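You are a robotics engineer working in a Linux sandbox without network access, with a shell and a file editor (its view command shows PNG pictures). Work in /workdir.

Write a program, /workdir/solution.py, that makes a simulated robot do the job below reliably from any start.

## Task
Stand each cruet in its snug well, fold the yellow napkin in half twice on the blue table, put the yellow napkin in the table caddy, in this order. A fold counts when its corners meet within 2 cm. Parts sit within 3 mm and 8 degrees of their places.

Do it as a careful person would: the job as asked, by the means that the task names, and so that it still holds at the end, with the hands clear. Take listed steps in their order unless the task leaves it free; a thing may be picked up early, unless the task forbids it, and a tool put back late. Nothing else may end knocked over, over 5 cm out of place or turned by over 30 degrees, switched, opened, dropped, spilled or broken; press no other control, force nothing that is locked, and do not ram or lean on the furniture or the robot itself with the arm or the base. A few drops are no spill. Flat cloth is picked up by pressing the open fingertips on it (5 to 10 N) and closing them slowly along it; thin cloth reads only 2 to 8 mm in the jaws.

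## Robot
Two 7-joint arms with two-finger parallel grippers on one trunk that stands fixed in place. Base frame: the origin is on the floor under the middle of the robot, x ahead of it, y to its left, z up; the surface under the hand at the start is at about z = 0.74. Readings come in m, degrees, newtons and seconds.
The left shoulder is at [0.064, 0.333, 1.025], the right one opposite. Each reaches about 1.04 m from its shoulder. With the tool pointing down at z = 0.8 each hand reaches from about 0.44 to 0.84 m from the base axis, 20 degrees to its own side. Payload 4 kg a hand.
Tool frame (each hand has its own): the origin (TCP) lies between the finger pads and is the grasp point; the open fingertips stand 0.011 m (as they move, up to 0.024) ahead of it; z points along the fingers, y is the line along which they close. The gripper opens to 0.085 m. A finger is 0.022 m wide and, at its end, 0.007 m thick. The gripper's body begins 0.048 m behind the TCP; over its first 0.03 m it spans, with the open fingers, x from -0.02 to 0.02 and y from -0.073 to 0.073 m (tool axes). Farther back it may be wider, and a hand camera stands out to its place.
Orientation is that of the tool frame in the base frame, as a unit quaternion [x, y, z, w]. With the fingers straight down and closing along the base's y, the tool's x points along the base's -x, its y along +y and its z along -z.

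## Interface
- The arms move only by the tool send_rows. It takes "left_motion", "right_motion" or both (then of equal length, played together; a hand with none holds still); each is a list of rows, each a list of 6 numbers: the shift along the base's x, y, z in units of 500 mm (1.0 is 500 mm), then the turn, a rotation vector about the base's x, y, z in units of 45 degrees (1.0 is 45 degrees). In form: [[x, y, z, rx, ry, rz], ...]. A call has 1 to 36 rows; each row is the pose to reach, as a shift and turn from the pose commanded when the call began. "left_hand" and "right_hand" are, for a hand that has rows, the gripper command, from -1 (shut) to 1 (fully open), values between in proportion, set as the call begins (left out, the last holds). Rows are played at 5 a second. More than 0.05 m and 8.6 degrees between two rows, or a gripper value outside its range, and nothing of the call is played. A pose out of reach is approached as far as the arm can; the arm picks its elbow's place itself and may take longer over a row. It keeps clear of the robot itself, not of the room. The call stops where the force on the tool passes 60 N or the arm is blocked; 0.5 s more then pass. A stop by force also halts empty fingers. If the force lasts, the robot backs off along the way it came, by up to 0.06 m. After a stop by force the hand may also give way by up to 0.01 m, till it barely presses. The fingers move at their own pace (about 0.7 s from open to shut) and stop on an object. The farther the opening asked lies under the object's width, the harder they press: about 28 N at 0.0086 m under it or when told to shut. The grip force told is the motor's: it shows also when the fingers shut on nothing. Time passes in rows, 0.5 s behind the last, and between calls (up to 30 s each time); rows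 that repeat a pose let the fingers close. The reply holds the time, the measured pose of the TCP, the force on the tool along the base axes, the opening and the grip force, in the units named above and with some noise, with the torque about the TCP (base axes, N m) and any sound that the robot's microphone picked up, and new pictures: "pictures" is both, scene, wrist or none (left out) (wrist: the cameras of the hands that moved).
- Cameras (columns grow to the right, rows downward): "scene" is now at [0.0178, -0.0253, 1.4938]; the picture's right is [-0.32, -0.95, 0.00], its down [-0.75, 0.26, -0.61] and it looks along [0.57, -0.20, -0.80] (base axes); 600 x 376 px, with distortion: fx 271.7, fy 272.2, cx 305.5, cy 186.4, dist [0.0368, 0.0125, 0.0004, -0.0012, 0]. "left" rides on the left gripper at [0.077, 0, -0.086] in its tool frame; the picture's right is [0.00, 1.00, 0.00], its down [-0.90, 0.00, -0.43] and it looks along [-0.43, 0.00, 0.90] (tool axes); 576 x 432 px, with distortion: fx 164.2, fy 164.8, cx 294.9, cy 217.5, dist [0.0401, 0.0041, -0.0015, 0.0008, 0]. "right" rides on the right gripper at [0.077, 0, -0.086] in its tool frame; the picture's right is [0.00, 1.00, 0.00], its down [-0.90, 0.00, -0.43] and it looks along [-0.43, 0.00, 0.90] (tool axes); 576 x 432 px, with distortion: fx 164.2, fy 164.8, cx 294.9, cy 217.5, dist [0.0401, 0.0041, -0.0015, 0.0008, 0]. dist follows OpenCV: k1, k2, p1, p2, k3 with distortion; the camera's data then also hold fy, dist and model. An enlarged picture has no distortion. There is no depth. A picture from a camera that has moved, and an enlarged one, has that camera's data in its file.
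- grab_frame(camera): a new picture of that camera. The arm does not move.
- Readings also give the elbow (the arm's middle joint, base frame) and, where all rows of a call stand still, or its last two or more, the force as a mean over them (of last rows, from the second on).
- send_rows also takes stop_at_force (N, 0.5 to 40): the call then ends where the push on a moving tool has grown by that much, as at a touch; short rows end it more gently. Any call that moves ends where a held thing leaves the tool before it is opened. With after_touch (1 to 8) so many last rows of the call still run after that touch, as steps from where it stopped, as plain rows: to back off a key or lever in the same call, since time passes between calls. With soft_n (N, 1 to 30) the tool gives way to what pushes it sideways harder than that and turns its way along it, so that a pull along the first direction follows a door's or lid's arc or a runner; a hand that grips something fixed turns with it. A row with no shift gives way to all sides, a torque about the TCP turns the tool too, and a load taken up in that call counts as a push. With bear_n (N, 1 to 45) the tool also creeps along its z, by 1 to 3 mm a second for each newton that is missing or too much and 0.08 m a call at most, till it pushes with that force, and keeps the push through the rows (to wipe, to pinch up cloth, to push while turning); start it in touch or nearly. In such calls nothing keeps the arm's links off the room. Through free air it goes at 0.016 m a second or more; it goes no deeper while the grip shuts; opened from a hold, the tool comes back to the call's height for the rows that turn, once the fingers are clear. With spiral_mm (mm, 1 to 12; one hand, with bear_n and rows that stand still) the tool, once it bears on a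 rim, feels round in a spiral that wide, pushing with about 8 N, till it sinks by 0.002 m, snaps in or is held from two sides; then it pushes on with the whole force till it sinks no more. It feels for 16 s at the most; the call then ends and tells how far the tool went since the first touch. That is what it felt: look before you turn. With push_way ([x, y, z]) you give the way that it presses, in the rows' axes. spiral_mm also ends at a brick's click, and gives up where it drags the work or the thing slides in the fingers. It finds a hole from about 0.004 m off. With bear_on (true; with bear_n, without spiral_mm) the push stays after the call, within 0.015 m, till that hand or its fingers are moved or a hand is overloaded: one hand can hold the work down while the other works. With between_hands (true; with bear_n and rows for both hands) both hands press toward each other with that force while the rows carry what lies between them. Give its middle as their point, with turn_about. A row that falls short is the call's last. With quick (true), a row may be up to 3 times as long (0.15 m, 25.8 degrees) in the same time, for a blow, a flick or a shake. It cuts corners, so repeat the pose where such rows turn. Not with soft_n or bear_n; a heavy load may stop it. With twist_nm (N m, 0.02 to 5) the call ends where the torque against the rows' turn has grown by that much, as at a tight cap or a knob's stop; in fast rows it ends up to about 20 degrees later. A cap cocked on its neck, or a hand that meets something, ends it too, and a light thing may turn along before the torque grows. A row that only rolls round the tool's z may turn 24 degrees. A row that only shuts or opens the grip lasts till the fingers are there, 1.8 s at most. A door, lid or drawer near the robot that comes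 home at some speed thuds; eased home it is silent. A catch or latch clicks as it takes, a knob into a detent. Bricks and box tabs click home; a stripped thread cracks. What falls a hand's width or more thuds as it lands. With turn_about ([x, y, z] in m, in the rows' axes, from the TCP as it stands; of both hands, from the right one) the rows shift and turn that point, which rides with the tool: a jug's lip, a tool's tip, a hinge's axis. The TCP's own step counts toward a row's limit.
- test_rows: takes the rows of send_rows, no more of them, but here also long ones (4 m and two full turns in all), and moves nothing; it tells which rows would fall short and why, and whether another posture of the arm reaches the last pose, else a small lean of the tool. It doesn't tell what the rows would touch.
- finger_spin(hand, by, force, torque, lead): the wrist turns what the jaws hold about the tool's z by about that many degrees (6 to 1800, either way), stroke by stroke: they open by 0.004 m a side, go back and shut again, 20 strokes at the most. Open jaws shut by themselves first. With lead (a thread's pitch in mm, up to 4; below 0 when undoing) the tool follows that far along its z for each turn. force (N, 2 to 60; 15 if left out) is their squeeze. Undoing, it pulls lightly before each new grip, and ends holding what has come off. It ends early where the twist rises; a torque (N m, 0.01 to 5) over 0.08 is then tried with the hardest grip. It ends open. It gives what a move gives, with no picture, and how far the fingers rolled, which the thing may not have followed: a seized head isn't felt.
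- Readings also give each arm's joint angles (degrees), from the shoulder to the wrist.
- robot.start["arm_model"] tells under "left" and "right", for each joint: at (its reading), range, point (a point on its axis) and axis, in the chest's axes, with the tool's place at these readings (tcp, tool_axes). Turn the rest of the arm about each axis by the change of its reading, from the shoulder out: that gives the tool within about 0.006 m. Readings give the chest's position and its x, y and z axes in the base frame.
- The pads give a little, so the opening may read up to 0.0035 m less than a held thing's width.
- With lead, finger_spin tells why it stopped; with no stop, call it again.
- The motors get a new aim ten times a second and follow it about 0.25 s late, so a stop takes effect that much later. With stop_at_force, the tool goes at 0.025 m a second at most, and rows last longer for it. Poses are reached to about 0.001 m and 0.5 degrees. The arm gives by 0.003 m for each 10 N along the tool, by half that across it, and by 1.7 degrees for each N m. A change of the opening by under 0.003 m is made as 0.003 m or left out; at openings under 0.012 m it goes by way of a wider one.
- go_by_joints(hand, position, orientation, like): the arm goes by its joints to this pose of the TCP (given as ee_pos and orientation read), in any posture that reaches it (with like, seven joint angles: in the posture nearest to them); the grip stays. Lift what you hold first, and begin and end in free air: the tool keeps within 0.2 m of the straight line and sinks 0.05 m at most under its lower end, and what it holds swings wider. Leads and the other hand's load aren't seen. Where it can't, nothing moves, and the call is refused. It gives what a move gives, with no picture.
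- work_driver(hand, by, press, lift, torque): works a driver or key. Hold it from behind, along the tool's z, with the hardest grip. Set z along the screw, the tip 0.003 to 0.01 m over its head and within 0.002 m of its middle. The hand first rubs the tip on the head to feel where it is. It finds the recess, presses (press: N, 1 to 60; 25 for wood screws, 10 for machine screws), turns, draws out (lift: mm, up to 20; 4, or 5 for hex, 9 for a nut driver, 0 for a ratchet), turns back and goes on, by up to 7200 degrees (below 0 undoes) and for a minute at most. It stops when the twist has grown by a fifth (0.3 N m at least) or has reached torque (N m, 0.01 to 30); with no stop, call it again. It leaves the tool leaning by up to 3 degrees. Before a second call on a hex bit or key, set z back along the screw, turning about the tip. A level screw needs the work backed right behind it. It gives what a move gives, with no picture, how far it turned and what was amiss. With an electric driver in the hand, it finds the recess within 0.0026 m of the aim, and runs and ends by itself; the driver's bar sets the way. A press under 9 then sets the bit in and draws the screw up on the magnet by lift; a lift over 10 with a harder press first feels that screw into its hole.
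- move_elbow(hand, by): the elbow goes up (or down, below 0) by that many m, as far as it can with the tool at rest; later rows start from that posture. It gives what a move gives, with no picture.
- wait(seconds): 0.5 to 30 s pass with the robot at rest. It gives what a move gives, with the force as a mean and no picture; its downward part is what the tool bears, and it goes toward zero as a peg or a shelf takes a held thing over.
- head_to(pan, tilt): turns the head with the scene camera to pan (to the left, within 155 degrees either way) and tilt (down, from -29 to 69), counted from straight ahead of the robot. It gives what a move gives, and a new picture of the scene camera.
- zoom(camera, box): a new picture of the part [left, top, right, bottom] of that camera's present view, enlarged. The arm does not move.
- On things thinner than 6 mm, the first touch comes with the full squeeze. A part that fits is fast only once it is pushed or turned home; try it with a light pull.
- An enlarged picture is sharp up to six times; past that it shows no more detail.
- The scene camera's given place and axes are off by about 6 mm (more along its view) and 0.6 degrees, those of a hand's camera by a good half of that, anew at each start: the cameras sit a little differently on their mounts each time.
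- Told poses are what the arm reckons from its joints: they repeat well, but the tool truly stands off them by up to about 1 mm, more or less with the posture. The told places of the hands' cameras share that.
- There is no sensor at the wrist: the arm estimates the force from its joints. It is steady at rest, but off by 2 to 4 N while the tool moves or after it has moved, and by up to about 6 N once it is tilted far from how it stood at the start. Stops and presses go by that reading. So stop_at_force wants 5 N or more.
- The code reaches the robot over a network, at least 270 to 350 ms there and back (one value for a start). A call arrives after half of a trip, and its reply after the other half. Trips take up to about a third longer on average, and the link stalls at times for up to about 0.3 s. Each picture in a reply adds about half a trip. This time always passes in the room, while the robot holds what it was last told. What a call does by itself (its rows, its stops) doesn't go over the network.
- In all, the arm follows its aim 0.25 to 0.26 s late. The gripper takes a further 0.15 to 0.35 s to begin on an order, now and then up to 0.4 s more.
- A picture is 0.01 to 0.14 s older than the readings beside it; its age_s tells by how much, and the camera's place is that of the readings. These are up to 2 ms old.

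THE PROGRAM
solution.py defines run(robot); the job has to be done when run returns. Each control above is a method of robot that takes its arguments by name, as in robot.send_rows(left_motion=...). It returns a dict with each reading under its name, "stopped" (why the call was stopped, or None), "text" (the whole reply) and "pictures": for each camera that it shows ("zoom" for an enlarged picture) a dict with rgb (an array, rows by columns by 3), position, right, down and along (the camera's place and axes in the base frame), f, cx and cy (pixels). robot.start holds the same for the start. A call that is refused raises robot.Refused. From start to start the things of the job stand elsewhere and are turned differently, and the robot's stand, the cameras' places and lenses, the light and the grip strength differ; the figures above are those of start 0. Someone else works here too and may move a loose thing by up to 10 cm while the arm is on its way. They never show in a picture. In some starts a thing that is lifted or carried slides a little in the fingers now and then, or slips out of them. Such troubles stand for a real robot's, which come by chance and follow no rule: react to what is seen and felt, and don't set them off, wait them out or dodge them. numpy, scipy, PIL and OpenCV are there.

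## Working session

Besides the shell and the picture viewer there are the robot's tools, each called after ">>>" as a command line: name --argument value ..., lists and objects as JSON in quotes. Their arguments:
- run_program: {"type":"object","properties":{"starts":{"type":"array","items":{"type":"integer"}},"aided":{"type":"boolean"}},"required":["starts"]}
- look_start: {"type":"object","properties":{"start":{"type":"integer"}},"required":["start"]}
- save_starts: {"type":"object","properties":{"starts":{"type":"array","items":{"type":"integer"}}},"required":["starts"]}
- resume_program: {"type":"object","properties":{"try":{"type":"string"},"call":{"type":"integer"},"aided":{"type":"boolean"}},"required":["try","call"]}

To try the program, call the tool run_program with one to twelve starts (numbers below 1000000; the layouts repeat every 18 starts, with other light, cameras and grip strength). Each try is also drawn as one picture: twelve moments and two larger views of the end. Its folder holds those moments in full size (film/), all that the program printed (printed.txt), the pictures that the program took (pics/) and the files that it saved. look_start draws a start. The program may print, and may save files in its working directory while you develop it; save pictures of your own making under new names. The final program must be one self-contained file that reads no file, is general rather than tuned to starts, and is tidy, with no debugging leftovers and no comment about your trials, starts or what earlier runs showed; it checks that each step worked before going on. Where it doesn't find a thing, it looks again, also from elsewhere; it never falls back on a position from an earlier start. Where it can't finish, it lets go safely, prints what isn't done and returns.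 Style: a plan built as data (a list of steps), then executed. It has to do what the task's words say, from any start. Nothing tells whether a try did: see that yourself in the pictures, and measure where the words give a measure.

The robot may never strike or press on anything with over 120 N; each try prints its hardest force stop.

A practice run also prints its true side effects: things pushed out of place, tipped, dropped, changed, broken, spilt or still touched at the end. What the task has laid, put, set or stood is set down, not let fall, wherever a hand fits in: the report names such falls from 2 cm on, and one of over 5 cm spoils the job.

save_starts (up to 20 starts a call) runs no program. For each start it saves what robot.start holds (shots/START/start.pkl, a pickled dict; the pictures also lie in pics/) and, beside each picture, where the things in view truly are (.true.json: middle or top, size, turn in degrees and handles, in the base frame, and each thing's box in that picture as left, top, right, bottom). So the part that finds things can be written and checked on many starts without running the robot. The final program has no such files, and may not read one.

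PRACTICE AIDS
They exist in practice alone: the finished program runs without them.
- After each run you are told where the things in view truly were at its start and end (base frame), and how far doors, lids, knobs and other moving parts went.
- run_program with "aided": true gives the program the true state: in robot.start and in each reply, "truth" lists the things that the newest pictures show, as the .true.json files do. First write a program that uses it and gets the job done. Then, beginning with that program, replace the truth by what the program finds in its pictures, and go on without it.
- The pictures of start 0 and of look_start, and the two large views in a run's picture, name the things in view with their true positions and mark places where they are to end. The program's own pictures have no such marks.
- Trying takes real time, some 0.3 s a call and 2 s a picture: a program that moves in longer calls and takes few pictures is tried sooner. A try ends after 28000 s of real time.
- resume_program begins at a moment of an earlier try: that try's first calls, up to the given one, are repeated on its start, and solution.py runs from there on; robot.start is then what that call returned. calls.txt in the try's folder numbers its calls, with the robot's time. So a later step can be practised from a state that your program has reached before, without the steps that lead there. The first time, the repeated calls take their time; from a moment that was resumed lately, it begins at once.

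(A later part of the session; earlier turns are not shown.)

View /workdir/runs/041_start414/film.png

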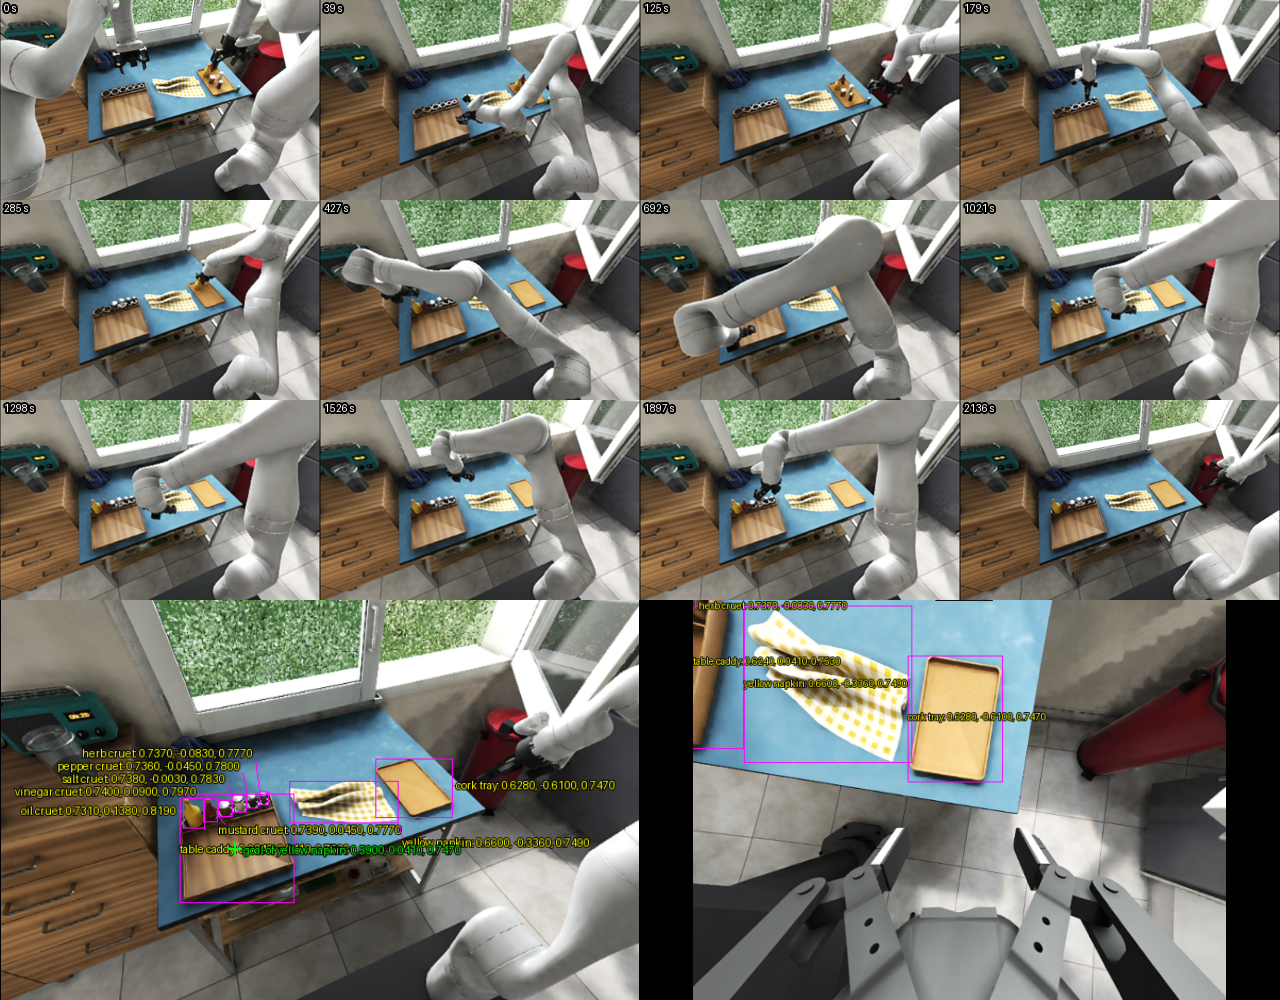

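```bash
cd /workdir && cat src/cruets.py
```

```text
# ---------------------------------------------------------------- what is known, and looking

PARKED = {"left": (np.array([0.32, 0.42, 1.10]), tool(20, 0)), "right": (np.array([0.33, -0.72, 1.08]), tool(-50, 0))}
TRAY_FLOOR = 0.746


class Job:
    """The robot and what it has found out about the table."""

    def __init__(self, robot):
        self.rig = Rig(robot)
        self.table = None
        self.caddy = None
        self.stances = {}
        self.seated = set()
        self.last_seen = None
        self.held = None
        self.edge = None
        self.head_edge = None
        self.lane = None
        self.hold = None

    def on_table(self, point):
        """How far inside the table's outline a point lies."""
        return cv2.pointPolygonTest(self.table, (float(point[0]), float(point[1])), True)

    def spots(self, inward):
        """Points on the left, the middle and the right of the table, so far inward from its near edge."""
        left, right, _, far = self.table
        return [at_height(left + (right - left) * s + unit(far - left) * inward, TABLE_Z) for s in (0.14, 0.5, 0.86)]

    def missing(self):
        return [cruet for cruet in CRUETS if cruet not in self.stances]

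    def standing(self, cruet):
        return Stance(self.caddy.well(cruet), UP) if cruet in self.seated else self.stances[cruet]

    def posts(self, but=None):
        """The cruets as upright cylinders: rows of x, y, radius and height of the top."""
        return np.array([post for cruet in self.stances if cruet != but
                         for post in posts_of(cruet, self.standing(cruet))]).reshape(-1, 4)


def posts_of(cruet, stance):
    corners = profile(cruet)[2:-1]
    if not stance.upright():
        return [(*(stance.foot + stance.axis * h)[:2], cruet.diameter / 2, stance.foot[2] + cruet.diameter / 2)
                for h in np.arange(0.005, cruet.height, 0.01)]
    steps = [(r, h) for low, high in zip(corners, corners[1:]) for r, h in np.linspace(low, high, 3)]
    return [(*stance.foot[:2], r, stance.foot[2] + h) for r, h in steps]


def park(job, *hands):
    for hand in hands:
        if not job.rig.arrived(hand, PARKED[hand], 0.03):
            job.rig.swing(hand, PARKED[hand])


def view_table(job):
    """The head camera's picture of the whole table, with both arms out of the way."""
    park(job, *HANDS)
    DEV.tag = "table"  #dbg
    return job.rig.look("scene", at_height(job.table.mean(0), TABLE_Z), norm(job.table - job.table.mean(0)).max())


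def table_views(job):
    """Pictures in which to look for a thing: the head camera's, then the right hand's from above the table."""
    yield view_table(job)
    for spot in job.spots(0.25):
        job.rig.swing("right", viewpoint(spot, 0.42, job.rig.arms["right"].bearing(spot), 25))
        yield job.rig.look("right", spot, 0.35)


def find_table(job):
    park(job, *HANDS)
    for pan in (0, -45, 45):
        job.rig.turn_head(heading(pan) * 0.7 + UP * TABLE_Z)
        DEV.tag = "room"  #dbg
        job.table = spot_table(job.rig.look("scene", heading(pan) * 0.7 + UP * TABLE_Z, 2.0))
        if job.table is not None:
            job.rig.turn_head(at_height(job.table.mean(0), TABLE_Z) * [0.82, 1, 1])
            outline_now = spot_table(view_table(job))
            job.table = job.table if outline_now is None else outline_now
            return
    raise Failure("no blue table is in sight")


def find_caddy(job):
    """Find the caddy roughly; a closer measurement of it is kept unless it has moved since."""
    yaws = np.arange(0, 360, 3) if job.caddy is None else job.caddy.yaw + np.arange(-45, 46, 2)
    for view in table_views(job):
        caddy, score = spot_caddy(view, Chart(job.table.min(0) - 0.1, job.table.max(0) + 0.1, 0.003), yaws)
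        DEV.log("caddy", caddy, score)  #dbg
        if score > 0.7:
            break
    else:
        raise Failure("the caddy is not in sight")
    if job.caddy is None or norm(caddy.point(0, WELL_ROW, 0) - job.caddy.point(0, WELL_ROW, 0)) > 0.025:
        job.caddy = caddy


def view_wells(job, tilt, roll, distance):
    middle = job.caddy.point(0, WELL_ROW, CADDY_TOP)
    job.rig.swing("right", viewpoint(middle, distance, job.rig.arms["right"].bearing(middle), tilt, roll))
    DEV.tag = "wells"  #dbg
    return job.rig.look("right", middle, 0.17)


def measure_wells(job):
    """Look at the wells from four sides, for the caddy's place and the right camera's true mounting."""
    find_caddy(job)
    job.rig.camera_errors["right"] = np.zeros(6)
    views = [view_wells(job, *way) for way in ((45, 100, 0.28), (58, 180, 0.36), (45, 260, 0.28), (40, 180, 0.28))]
    chart, yaws = Chart.around(job.caddy, 0.25, 0.002), job.caddy.yaw + np.arange(-6, 7, 1.5)
    guesses = [spot_caddy(view, chart, yaws)[0] for view in views]
    fits = [fit_caddy(views, guess, CRUETS, True, (0.006, 0.005, 0.005, 0.003, 0.002, 0.001)) for guess in guesses]
    caddy, error, share = max(fits, key=lambda fit: fit[2])
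    DEV.log("calibrated", caddy, error * 1000, share)  #dbg
    if share < 0.65:
        raise Failure("the views of the wells do not agree")
    job.caddy, job.rig.camera_errors["right"] = caddy, error


def track_caddy(job, view, cruet):
    """Bring the caddy's place up to date from a close view; tells whether the cruet's well was seen."""
    for wide in (False, True):
        guess = job.caddy
        if wide:
            guess, _ = spot_caddy(view, Chart.around(guess, 0.3, 0.002), guess.yaw + np.arange(-20, 21, 1.5))
        caddy = fit_caddy([view], guess, CRUETS)[0]
        caddy, _, share = fit_caddy([view], caddy, [cruet], spans=(0.001,))
        DEV.log("track", wide, np.array(caddy) - job.caddy, share)  #dbg
        if share > 0.5:
            job.caddy = caddy
            return True
    return False


def ground_under(views, cruet, foot):
    """The height of what a cruet stands on: the blue table, or else a tray."""
    ring = at_height(foot, TABLE_Z) + heading(np.arange(0, 360, 15)) * (cruet.diameter / 2 + 0.003)
    blue = np.mean([blueness(sample(view.rgb, view.pixels(ring)[None])) > 0.05 for view in views])
    return TABLE_Z if blue > 0.25 else TRAY_FLOOR


def standing_matches(views, cruet, spot):
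    """Where the views show the cruet standing, as (score, stance)."""
    for score, stance in spot_cruet(views, cruet, Chart.around(spot, 0.23, 0.002), TABLE_Z + 0.004):
        foot = at_height(stance.foot, ground_under(views, cruet, stance.foot))
        stance, share = fit_cruet(views, cruet, Stance(foot, UP), (0.003, 0.003, 0.0002), 0.02)
        score /= cruet.clarity
        if share > 0.55 and (score > 0.82 or score > 0.68 and not wrong_colour(views, cruet, stance)):
            yield score, stance


def lying_matches(views, cruet, spot):
    """Where the views show the cruet lying on its side, as (score, stance); a cap tells the top from the foot."""
    def fit(stance):
        return fit_cruet(views, cruet, stance, (0.005, 0.005, 0.005), 8, (0.006, 0.004, 0.003, 0.002, 0.001))

    height, axes = TABLE_Z + 0.004 + cruet.diameter / 2, heading(np.arange(0, 360, 12))
    for _, stance in spot_cruet(views[1:2], cruet, Chart.around(spot, 0.23, 0.003), height, axes, 12):
        stance, share = fit(stance)
        score, reverse = match_score(views, cruet, stance) / cruet.clarity, stance.reversed(cruet.height)
        if score > 0.74 and share > 0.6 and not wrong_colour(views, cruet, stance):
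            wrong_way = not cruet.necked and cap_contrast(views, cruet, reverse) > cap_contrast(views, cruet, stance)
            yield score, fit(reverse)[0] if wrong_way else stance


def note_match(job, score, cruet, stance):
    """Take a match for the cruet's place if there is room for it there; an empty well can look like a filled one."""
    middle, posts = stance.point(cruet.height / 2), job.posts()
    in_well = stance.upright() and norm(stance.foot - job.caddy.well(cruet)) < 0.005
    expected = job.last_seen is not None and norm((job.last_seen - middle)[:2]) < 0.03
    if not (in_well and (expected or score > 0.85)):
        posts = np.vstack([posts, job.caddy.walls()])
    crowded = np.any(norm(posts[:, :2] - middle[:2]) < posts[:, 2] + cruet.diameter / 4)
    DEV.log("match", cruet.name, round(score, 2), stance, crowded, DEV.off(cruet, stance))  #dbg
    if cruet not in job.stances and not crowded and job.on_table(middle) > -0.04:
        job.stances[cruet] = stance
        if in_well:
            job.seated.add(cruet)


def survey(job, spot, fallen):
    """Look at a spot from three sides with the right hand, and note which missing cruets stand or have fallen there."""
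    rig, spot = job.rig, at_height(spot, 0.77)
    views, matches = [], []
    for turn, tilt in ((-40, 28), (0, 15), (40, 28)):
        yaw = rig.arms["right"].bearing(spot) + turn
        rig.swing("right", viewpoint(spot + heading(yaw) * 0.03, 0.36, yaw, tilt))
        DEV.tag = "survey"  #dbg
        views.append(rig.look("right", spot, 0.22))
    for cruet in job.missing():
        found = list(standing_matches(views, cruet, spot))
        if fallen and all(score < 0.9 for score, _ in found):
            found += lying_matches(views, cruet, spot)
        matches += [(score, cruet, stance) for score, stance in found]
    for match in sorted(matches, key=lambda match: -match[0]):
        note_match(job, *match)


def likely_spot(job, cruets):
    """The middle of the group of places at which the head camera sees a likeness of these cruets."""
    view, chart = view_table(job), Chart(job.table.min(0), job.table.max(0), 0.003)
    matches = [match for cruet in cruets for match in spot_cruet([view], cruet, chart, TABLE_Z, count=1)]
    hints = np.array([stance.foot for _, stance in matches])
    if not len(hints):
        return at_height(job.table.mean(0), TABLE_Z)
    hints = hints[norm(hints - hints[norm(hints[:, None] - hints).sum(1).argmin()]) < 0.3]
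    return (hints.min(0) + hints.max(0)) / 2


def search_spots(job):
    """Where to look for missing cruets, and whether for fallen ones: likely places first, then all over the table."""
    if job.last_seen is not None:
        yield job.last_seen, True
    hint = likely_spot(job, job.missing())
    yield hint, job.last_seen is not None
    spots = job.spots(0.13) + job.spots(0.38)
    for spot in sorted(spots, key=lambda spot: norm(spot - (hint if job.last_seen is None else job.last_seen))):
        yield spot, True


def find_cruets(job):
    """Find all cruets whose place is not known; where one was lost, the caddy may have moved as well."""
    if job.missing() and job.last_seen is not None:
        view = view_wells(job, 25, 180, 0.38)
        any(track_caddy(job, view, cruet) for cruet in CRUETS[::-1])
    spots = search_spots(job)
    while job.missing():
        spot, fallen = next(spots, (None, None))
        if spot is None:
            raise Failure("not found: " + ", ".join(cruet.name for cruet in job.missing()))
        survey(job, spot, fallen)


# ---------------------------------------------------------------- choosing how to hold a cruet

GRASP_HEIGHT, FALLEN_GRASP_HEIGHT = 0.048, 0.033
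PICK_PLAY, PLACE_PLAY = 0.014, 0.006
TILTS = (-33, 72)
Choice = namedtuple("Choice", "merit room pose")
Carry = namedtuple("Carry", "merit room tilt pick place")


def hand_spheres(gap):
    """The hand as spheres in the tool frame: rows of x, y, z and radius."""
    half, tip = gap / 2, tip_reach(gap)
    links = ((0.007, 0.004, 0.004, 0.005), (0.007, 0.004, 0.014, 0.005), (0.007, 0.004, 0.024, 0.005),
             (0.005, 0.007, 0.034, 0.009), (0.009, 0.008, 0.047, 0.011), (0.004, 0.022, 0.050, 0.010))
    finger = [(side * x, half + y, tip - back, r) for x, y, back, r in links for side in (1, -1)]
    finger += [(0, half / 2 + 0.042, -0.058, 0.013), (0, 0.058, -0.08, 0.014)]
    body = [(0, 0, z, 0.04) for z in (-0.10, -0.13)] + [(0, 0, z, 0.048) for z in (-0.17, -0.21, -0.26, -0.31)]
    camera = [(0.08, y, -0.10, 0.03) for y in (-0.02, 0, 0.02)]
    return np.array(finger + [(x, -y, z, r) for x, y, z, r in finger] + body + camera)


def loaded_spheres(held):
    """The hand together with its cruet, which may have slid down a little."""
    radius = held.cruet.diameter / 2
    load = [(*held.stance.point(h), radius) for h in np.linspace(radius - 0.028, held.cruet.height - radius, 5)]
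    return np.vstack([hand_spheres(held.cruet.diameter + PLACE_PLAY), load])


def clearance(pose, spheres, posts):
    """The least distance between spheres that ride on the tool and upright cylinders."""
    if not len(posts):
        return 1.0
    centres = (pose[0] + pose[1].apply(spheres[:, :3]))[:, None]
    beside, above = norm(centres[..., :2] - posts[:, :2]) - posts[:, 2], centres[..., 2] - posts[:, 3]
    distance = np.hypot(np.maximum(beside, 0), np.maximum(above, 0)) + np.minimum(np.maximum(beside, above), 0)
    return float((distance - spheres[:, 3:]).min())


def choose_pose(job, options, spheres, posts):
    """Of pairs of a cost and a pose, the pose within reach that leaves the right hand most room for its cost."""
    arm, choices = job.rig.arms["right"], []
    for cost, pose in options:
        if 0.30 < arm.stretch(pose) < WRIST_REACH + 0.02:
            room, strain = clearance(pose, spheres, posts), max(0, arm.stretch(pose) - WRIST_REACH + 0.005)
            choices.append(Choice(min(room, 0.012) + 3 * min(room + 0.002, 0) - cost - 0.15 * strain, room, pose))
    for merit, room, pose in sorted(choices, key=lambda choice: -choice.merit):
        postures = [arm.solve((pose[0] + UP * lift, pose[1])) for lift in (0, 0.12)]
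        if all(joints is not None for joints in postures):
            straight_wrist = max(0, 25 - min(joints[5] for joints in postures))
            return Choice(merit - 1e-4 * straight_wrist, room, pose)
    return Choice(-1.0, -1.0, None)


def plan_carry(job, cruet):
    """The tilt and the two headings that leave the hand most room at the standing cruet and at its well."""
    def choose(foot, tilt, play):
        bearing = job.rig.arms["right"].bearing(foot)
        options = [(abs(turn) * 3e-5, (foot + UP * GRASP_HEIGHT, tool(bearing + turn, tilt)))
                   for turn in range(-80, 81, 5)]
        return choose_pose(job, options, hand_spheres(cruet.diameter + play), job.posts(cruet))

    carries = []
    for tilt in range(30 if cruet.necked else 14, 56, 8):
        pick, place = choose(job.stances[cruet].foot, tilt, PICK_PLAY), choose(job.caddy.well(cruet), tilt, PLACE_PLAY)
        merit = min(pick.merit, place.merit) + 0.3 * max(pick.merit, place.merit) - tilt * 2e-5
        carries.append(Carry(merit, min(pick.room, place.room), tilt, pick.pose, place.pose))
    return max(carries, key=lambda carry: carry.merit)


def next_cruet(job):
    """Narrow ones first, so that no tall one stands beside the next well, unless one is hemmed in."""
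    rooms = {}
    for cruet in CRUETS:
        if cruet not in job.seated and max(rooms.values(), default=0) < 0.005:
            rooms[cruet] = plan_carry(job, cruet).room
    return max(rooms, key=rooms.get)


def plan_fallen_grasp(job, cruet):
    """A grasp from above on a lying cruet, if possible leaning toward its top so that it can be stood up."""
    stance, gap, options = job.stances[cruet], cruet.diameter + PICK_PLAY, []
    tips = np.array([(x, y, tip_reach(gap)) for x in (-0.011, 0.011) for y in (-gap / 2 - 0.007, gap / 2 + 0.007)])
    for side, tilt, lean, depth in product((0, 180), range(-30, 51, 10), range(-24, 25, 8), (0.011, 0.005)):
        turn = Rotation.from_rotvec(stance.axis * lean, degrees=True) * tool(angle_of(stance.axis) + side, tilt)
        fingers = turn.apply(UP)
        back = max(tip_reach(gap) - depth, (0.002 - cruet.diameter / 2 - turn.apply(tips)[:, 2].min()) / -fingers[2])
        bite, stands_at = tip_reach(gap) - back, tilt_of(turn.inv().apply(stance.axis))
        if bite > 0.002 and min(abs(stands_at), abs(stands_at - 90), abs(stands_at + 90)) < 60:
            needs_regrasp = not TILTS[0] < stands_at < TILTS[1]
            cost = 0.5 * (0.011 - bite) + 1e-4 * abs(lean) + 5e-5 * abs(tilt) + 0.008 * needs_regrasp
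            options.append((cost, (stance.point(FALLEN_GRASP_HEIGHT) - fingers * back, turn)))
    return choose_pose(job, options, hand_spheres(gap), np.vstack([job.posts(cruet), job.caddy.walls()]))


def plan_setting_aside(job):
    """A pose that stands the held cruet on the caddy's floor, or else lays it there ready to be stood up."""
    arm, (cruet, stance), options = job.rig.arms["right"], job.held[:2], []
    for along, across, pitch, turned in product((-0.07, 0, 0.07), (-0.075, -0.02), (0, 90, -90), range(-180, 180, 15)):
        spot, tilt = job.caddy.point(along, across, CADDY_FLOOR), tilt_of(stance.axis) + pitch
        turn = tool(arm.bearing(spot) + turned, tilt)
        if not TILTS[0] < tilt < TILTS[1]:
            continue
        if not pitch:
            cost = 3e-5 * abs(turned) + 0.01 * arm.stretch((spot, turn))
            options.append((cost, (spot - turn.apply(stance.foot), turn)))
        elif arm.stretch((spot + UP * 0.03, tool(angle_of(turn.apply(stance.axis)), -25))) < WRIST_REACH - 0.01:
            middle = spot + UP * cruet.diameter / 2
            options.append((0.03 + 1e-5 * abs(turned), (middle - turn.apply(stance.point(cruet.height / 2)), turn)))
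    return choose_pose(job, options, loaded_spheres(job.held), np.vstack([job.posts(cruet), job.caddy.walls()]))


# ---------------------------------------------------------------- standing the cruets in their wells

# The held cruet's stance in tool axes, and how the hand's camera saw it there, as (stance, share).
Held = namedtuple("Held", "cruet stance seen")


def sight_cruet(job, cruet, stance, within):
    """Look for a cruet within some distance of where it should be; returns its stance or None."""
    view = job.rig.look("right", stance.point(cruet.height / 2), 0.07 + within)
    chart = Chart.around(stance.foot, within, 0.001)
    for score, match in spot_cruet([view], cruet, chart, stance.foot[2], [stance.axis], 2):
        match, share = fit_cruet([view], cruet, match, (0.003, 0.003, 0.0001), 0.02 if stance.upright() else 1.0)
        DEV.log("sight", cruet.name, round(score, 2), round(share, 2), (match.foot - stance.foot) * 1000, DEV.off(cruet, match))  #dbg
        if score + share > 1.35:
            return match
    return None


def close_view(job, cruet, stance):
    return job.rig.look("right", stance.point(cruet.height * 0.7), 0.05 if stance.upright() else 0.07)


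def refit_cruet(view, cruet, stance):
    """The cruet's exact stance from right above it, or None if it is not there."""
    match, share = fit_cruet([view], cruet, stance, (0.003, 0.003, 0.0001), 0.02, (0.004, 0.003, 0.002, 0.001))
    DEV.log("refit", cruet.name, round(share, 2), (match.foot - stance.foot) * 1000, DEV.off(cruet, match))  #dbg
    return match if share > (0.5 if stance.upright() else 0.35) and norm(match.foot - stance.foot) < 0.006 else None


def fit_in_hand(job, view, cruet, stance):
    return fit_cruet([view.within(job.rig.pose("right"))], cruet, stance, (0.004, 0.001, 0.004), 3)


def lose(job, cruet, spot, why):
    """Note that a cruet has to be looked for, and give up this attempt."""
    job.stances.pop(cruet, None)
    job.held, job.last_seen = None, spot
    raise Failure(f"the {cruet.name} cruet {why}")


def reach_for(job, cruet, grasp, way_up):
    """Bring the open fingers around a cruet from `way_up`, following it with the camera."""
    rig, stance, turn = job.rig, job.stances[cruet], grasp[1]
    offset, gone = grasp[0] - stance.foot, "is no longer where it was"
    stance = sight_cruet(job, cruet, stance, 0.01) or lose(job, cruet, stance.foot, gone)
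    over = (stance.foot + offset + way_up, turn)
    if not stance.upright():
        rig.swing("right", raised(over, FREE_Z))
    rig.move("right", raised(over, 0.90), over, grip=cruet.diameter + PICK_PLAY)
    DEV.tag = cruet.name + "_near"  #dbg
    if not rig.arrived("right", over):
        raise Failure(f"the hand does not get over the {cruet.name} cruet")
    stance = refit_cruet(close_view(job, cruet, stance), cruet, stance) or lose(job, cruet, stance.foot, gone)
    job.stances[cruet], grasp = stance, (stance.foot + offset, turn)
    if rig.move("right", (grasp[0] + way_up, turn), grasp, step=0.02, stop_at_force=9):
        rig.shift("right", UP * 0.001)
    DEV.tag = cruet.name + "_open"  #dbg
    if not rig.arrived("right", grasp, 0.005 if stance.upright() else 0.012):
        lose(job, cruet, stance.foot, "is not between the fingers")
    if refit_cruet(close_view(job, cruet, stance), cruet, stance) is None:
        lose(job, cruet, stance.foot, gone)


def close_on(job, cruet):
    """Shut the fingers on a cruet and note how it sits in them; tells whether they hold it alone."""
    rig, stance = job.rig, job.stances[cruet]
    rig.grip("right", 0.0)
    if abs(rig.gap("right") - cruet.diameter + 0.0007) > 0.002:
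        rig.grip("right", cruet.diameter + PICK_PLAY)
        return False
    DEV.tag = cruet.name + "_held"  #dbg
    view, (p, r) = close_view(job, cruet, stance), rig.pose("right")
    stance = refit_cruet(view, cruet, stance) or stance
    stance = Stance(r.inv().apply(stance.foot - p), r.inv().apply(stance.axis))
    job.held = Held(cruet, stance, fit_in_hand(job, view, cruet, stance))
    return True


def pick_standing(job, cruet):
    rig, foot, carry = job.rig, job.stances[cruet].foot, plan_carry(job, cruet)
    DEV.log("PLAN", cruet.name, round(carry.room, 4), carry.tilt); DEV.tag = cruet.name + "_hover"  #dbg
    if carry.room < -0.004:
        raise Failure(f"there is no room for the hand at the {cruet.name} cruet")
    rig.swing("right", viewpoint(foot + UP * 0.03, 0.30, yaw_of(carry.pick[1]), min(carry.tilt, 25)))
    rig.grip("right", FULL_GAP)
    reach_for(job, cruet, carry.pick, UP * (cruet.height + 0.03 - GRASP_HEIGHT))
    if not close_on(job, cruet):
        lose(job, cruet, foot, "was not grasped")
    return carry


def pick_fallen(job, cruet):
    """Grasp a lying cruet; where the fingers catch a rim along with it, take it a little higher."""
    rig, middle, choice = job.rig, job.stances[cruet].point(cruet.height / 2), plan_fallen_grasp(job, cruet)
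    DEV.fallen(job, cruet, choice); DEV.tag = cruet.name + "_fallen"  #dbg
    if choice.room < -0.002:
        raise Failure(f"there is no room for the hand at the fallen {cruet.name} cruet")
    rig.swing("right", viewpoint(middle, 0.30, rig.arms["right"].bearing(middle), 20))
    rig.grip("right", FULL_GAP)
    way_up = unit(np.cross(job.stances[cruet].axis, choice.pose[1].apply([0, 1, 0])))
    reach_for(job, cruet, choice.pose, way_up * np.sign(way_up[2]) * 0.06)
    for _ in range(3):
        if close_on(job, cruet):
            return
        rig.shift("right", UP * 0.004)
    lose(job, cruet, middle, "was not grasped")


def check_hold(job):
    if job.rig.gap("right") < job.held.cruet.diameter - 0.005:
        lose(job, job.held.cruet, job.rig.pose("right")[0], "slipped out of the fingers")


def check_slide(job):
    """See whether the held cruet still sits in the fingers as it did; a small slide is allowed for."""
    (cruet, stance, (before, share_before)), (p, r) = job.held, job.rig.pose("right")
    DEV.tag = cruet.name + "_slide"  #dbg
    view = close_view(job, cruet, Stance(p + r.apply(stance.foot), UP))
    now, share = fit_in_hand(job, view, cruet, stance)
    slide, turned = now.foot - before.foot, tilt_of(now.axis) - tilt_of(before.axis)
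    DEV.slide(job, r.apply(slide), turned, share_before, share)  #dbg
    if norm(slide) > 0.008 or abs(turned) > 6 or share < share_before - 0.25:
        raise Failure(f"the {cruet.name} cruet has shifted in the fingers")


def carry_cruet(job, goal):
    """Take the held cruet to above `goal`, no higher than the other cruets make it necessary."""
    rig, start, posts = job.rig, job.rig.pose("right"), job.posts(job.held.cruet)
    spheres, turn = loaded_spheres(job.held), (goal[1] * start[1].inv()).as_rotvec()
    for z in np.arange(0.86, 0.95, 0.01):
        way = [(at_height(start[0] + (goal[0] - start[0]) * s, z), Rotation.from_rotvec(turn * s) * start[1])
               for s in np.linspace(0, 1, 40)]
        if min(clearance(pose, spheres, posts) for pose in way) > 0.005:
            break
    tipped = abs(goal[1].apply(UP)[2] - start[1].apply(UP)[2]) > 0.15 or np.degrees(norm(turn)) > 150
    DEV.drop(job, way)  #dbg
    if rig.move("right", *([raised(start, 0.97)] if tipped else [way[0], way[-1]]), step=0.035, hold=2):
        rig.call("wait", seconds=1.0)
    check_hold(job)
    if not rig.arrived("right", way[-1], 0.01):
        rig.swing("right", raised(way[-1], 0.97))
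        check_hold(job)


def poise_cruet(job, goal):
    """Bring the held cruet to just above the pose in which it is to be set down."""
    rig = job.rig
    above = raised(goal, rig.pose("right")[0][2])
    rig.move("right", above, above, above, (goal[0] + UP * 0.05, goal[1]), step=0.03, hold=2)
    check_hold(job)
    if norm((rig.pose("right")[0] - goal[0])[:2]) > 0.003:
        raise Failure(f"the hand does not get the {job.held.cruet.name} cruet over its place")


def lower_cruet(job, goal, beyond):
    """Lower the held cruet until it bears, at most `beyond` its goal; returns how far above the goal it stopped."""
    job.rig.move("right", (goal[0] + UP * 0.04, goal[1]), (goal[0] - UP * beyond, goal[1]), step=0.01, stop_at_force=9)
    return job.rig.pose("right")[0][2] - goal[0][2]


def release_cruet(job):
    """Open the fingers a little and lift them off; returns the stance in which the cruet was let go."""
    (cruet, stance, _), (p, r) = job.held, job.rig.pose("right")
    job.rig.grip("right", cruet.diameter + PLACE_PLAY)
    job.held = None
    job.rig.move("right", raised((p, r), CADDY_FLOOR + cruet.height + 0.05), step=0.03, hold=0)
    foot, axis = p + r.apply(stance.foot), r.apply(stance.axis)
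    if axis[2] > 0.7:
        return Stance(at_height(foot, CADDY_FLOOR), UP)
    return Stance(at_height(foot, CADDY_FLOOR + cruet.diameter / 2), unit(at_height(axis, 0)))


def insert_cruet(job, carry):
    """Bring the held cruet to its well and push it home."""
    rig, (cruet, stance, _), turn = job.rig, job.held, carry.place[1]
    for back in (0.07, 0.12, 0.04, 0.10):
        before = job.caddy.well(cruet)
        carry_cruet(job, (before - heading(yaw_of(turn)) * (back + 0.002 * max(0, 40 - carry.tilt)), turn))
        DEV.tag = cruet.name + "_well"  #dbg
        if track_caddy(job, rig.look("right", at_height(before, CADDY_TOP), 0.09 if back == 0.07 else 0.2), cruet):
            if norm(job.caddy.well(cruet) - before) < 0.02:
                break
    else:
        raise Failure(f"the {cruet.name} cruet's well is not in sight")
    goal = (job.caddy.well(cruet) - turn.apply(stance.foot), turn)
    poise_cruet(job, goal)
    check_slide(job)
    touched = lower_cruet(job, goal, 0.004)
    DEV.log("LOWERED", cruet.name, round(touched, 4))  #dbg
    down = dict(hold=2, bear_n=10, push_way=[0, 0, -1])
    if touched > 0.0155:
        rig.shift("right", np.zeros(3), spiral_mm=5, **down)
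    elif touched > 0.002:
        rig.shift("right", np.zeros(3), soft_n=4, **dict(down, hold=8))
    DEV.log("SEAT", cruet.name, (rig.pose("right")[0] - goal[0]) * 1000)  #dbg
    check_hold(job)
    if rig.pose("right")[0][2] - goal[0][2] > max(0.0155, touched - 0.012):
        raise Failure(f"the {cruet.name} cruet did not go into its well")


def set_cruet_aside(job):
    """Set the held cruet down on the caddy's floor, from where it can be grasped afresh."""
    cruet, choice = job.held.cruet, plan_setting_aside(job)
    DEV.fallen(job, cruet, choice)  #dbg
    if choice.pose is None:
        raise Failure(f"there is no place in the caddy for the {cruet.name} cruet")
    carry_cruet(job, choice.pose)
    poise_cruet(job, choice.pose)
    lower_cruet(job, choice.pose, max(0.004, choice.pose[0][2] - CADDY_FLOOR - 0.03))
    job.stances[cruet] = release_cruet(job)


def put_cruet_down(job):
    """Lower the held cruet onto the caddy's floor just as the hand holds it."""
    rig, cruet = job.rig, job.held.cruet
    spot = (job.caddy.point(0, BAY_ACROSS, CADDY_FLOOR + 0.02), rig.pose("right")[1])
    rig.move("right", raised(rig.pose("right"), FREE_Z), raised(spot, FREE_Z), step=0.03)
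    if job.on_table(rig.pose("right")[0]) < 0.05:
        raise Failure(f"the hand does not get the {cruet.name} cruet over the table")
    rig.shift("right", UP * (spot[0][2] - FREE_Z), step=0.01, stop_at_force=9)
    job.stances[cruet] = release_cruet(job)


def stand_cruets(job, count):
    """Stand one more cruet in its well, so that `count` of them are in place; fallen ones are stood up first."""
    find_cruets(job)
    for cruet, _ in product(CRUETS, range(3)):
        if not job.standing(cruet).upright():
            pick_fallen(job, cruet)
            set_cruet_aside(job)
    if len(job.seated) >= count:
        return
    cruet = next_cruet(job)
    carry = pick_standing(job, cruet)
    insert_cruet(job, carry)
    stance = release_cruet(job)
    job.rig.move("right", raised(viewpoint(stance.point(0.04), 0.22, yaw_of(carry.place[1]), 32), 0.90), grip=FULL_GAP)
    DEV.tag = cruet.name + "_stood"  #dbg
    if sight_cruet(job, cruet, stance, 0.005) is None:
        lose(job, cruet, stance.foot, "is not seen in its well")
    job.seated.add(cruet)
```

```bash
cd /workdir && cut -c1-150 runs/041_start414/calls.txt | head -260 | tail -170; ls runs/041_start414/pics | wc -l
```

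```text
91 240.1 s send_rows
92 240.4 s zoom
93 243.0 s send_rows
94 243.3 s zoom
95 246.3 s send_rows
96 246.6 s zoom
97 248.8 s send_rows
98 249.1 s zoom
99 254.8 s send_rows
100 255.1 s zoom
101 258.2 s send_rows
102 258.5 s zoom
103 261.4 s send_rows
104 264.5 s send_rows
105 265.9 s send_rows
106 267.4 s send_rows
107 269.4 s send_rows
108 269.7 s zoom
109 271.1 s send_rows
110 276.4 s go_by_joints
111 277.4 s send_rows
112 277.7 s zoom
113 280.1 s send_rows
114 280.4 s zoom
115 284.8 s send_rows
116 285.1 s zoom
117 286.9 s send_rows
118 287.2 s zoom
119 293.2 s send_rows
120 293.5 s zoom
121 296.7 s send_rows
122 297.0 s zoom
123 300.3 s send_rows
124 301.7 s send_rows
125 303.3 s send_rows
126 305.1 s send_rows
127 305.4 s zoom
128 306.9 s send_rows
129 312.1 s go_by_joints
130 313.0 s send_rows
131 313.3 s zoom
132 315.7 s send_rows
133 316.0 s zoom
134 320.9 s send_rows
135 321.2 s zoom
136 323.3 s send_rows
137 323.6 s zoom
138 329.2 s send_rows
139 329.5 s zoom
140 332.4 s send_rows
141 332.7 s zoom
142 334.8 s send_rows
143 353.5 s send_rows
144 355.3 s send_rows
145 356.7 s send_rows
146 358.5 s send_rows
147 358.8 s zoom
148 360.0 s send_rows
149 362.6 s go_by_joints
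150 362.9 s zoom
151 369.9 s go_by_joints
152 370.2 s zoom
153 374.8 s go_by_joints
154 375.1 s zoom
155 379.5 s go_by_joints
156 379.8 s zoom
157 393.1 s go_by_joints
158 393.4 s zoom
159 400.7 s go_by_joints
160 401.0 s zoom
161 405.5 s go_by_joints
162 405.8 s zoom
163 410.0 s go_by_joints
164 410.3 s zoom
165 426.8 s go_by_joints
166 427.1 s zoom
167 429.8 s send_rows
168 430.1 s zoom
169 434.1 s go_by_joints
170 434.4 s zoom
171 452.7 s go_by_joints
172 452.9 s zoom
173 458.0 s go_by_joints
174 458.3 s zoom
175 463.5 s go_by_joints
176 463.8 s zoom
177 484.3 s go_by_joints
178 484.6 s zoom
179 489.4 s go_by_joints
180 489.7 s zoom
181 494.3 s go_by_joints
182 494.7 s zoom
183 510.9 s go_by_joints
184 511.1 s zoom
185 517.0 s go_by_joints
186 517.3 s zoom
187 523.3 s go_by_joints
188 523.5 s zoom
189 549.1 s go_by_joints
190 549.4 s zoom
191 554.0 s go_by_joints
192 554.3 s zoom
193 558.7 s go_by_joints
194 559.0 s zoom
195 576.0 s go_by_joints
196 576.3 s zoom
197 581.6 s go_by_joints
198 581.9 s zoom
199 587.5 s go_by_joints
200 587.8 s zoom
201 600.0 s send_rows
202 605.5 s go_by_joints
203 605.8 s zoom
204 611.5 s go_by_joints
205 611.8 s zoom
206 616.5 s go_by_joints
207 616.8 s zoom
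208 621.1 s go_by_joints
209 621.4 s zoom
210 634.5 s go_by_joints
211 634.8 s zoom
212 642.1 s go_by_joints
213 642.3 s zoom
214 646.9 s go_by_joints
215 647.1 s zoom
216 651.4 s go_by_joints
217 651.8 s zoom
218 667.2 s go_by_joints
219 667.5 s zoom
220 670.2 s send_rows
221 670.5 s zoom
222 674.6 s go_by_joints
223 674.8 s zoom
224 691.8 s go_by_joints
225 692.1 s zoom
226 697.2 s go_by_joints
227 697.5 s zoom
228 702.6 s go_by_joints
229 703.0 s zoom
230 725.3 s go_by_joints
231 725.6 s zoom
232 730.5 s go_by_joints
233 730.8 s zoom
234 735.4 s go_by_joints
235 735.8 s zoom
236 752.8 s go_by_joints
237 753.1 s zoom
238 759.0 s go_by_joints
239 759.3 s zoom
240 765.3 s go_by_joints
241 765.6 s zoom
242 785.9 s go_by_joints
243 786.1 s zoom
244 790.8 s go_by_joints
245 791.0 s zoom
246 795.5 s go_by_joints
247 795.8 s zoom
248 817.8 s go_by_joints
249 818.0 s zoom
250 823.3 s go_by_joints
251 823.6 s zoom
252 829.3 s go_by_joints
253 829.5 s zoom
254 845.3 s send_rows
255 850.9 s go_by_joints
256 851.2 s zoom
257 858.5 s go_by_joints
258 858.8 s zoom
259 863.4 s go_by_joints
260 863.6 s zoom
480
```

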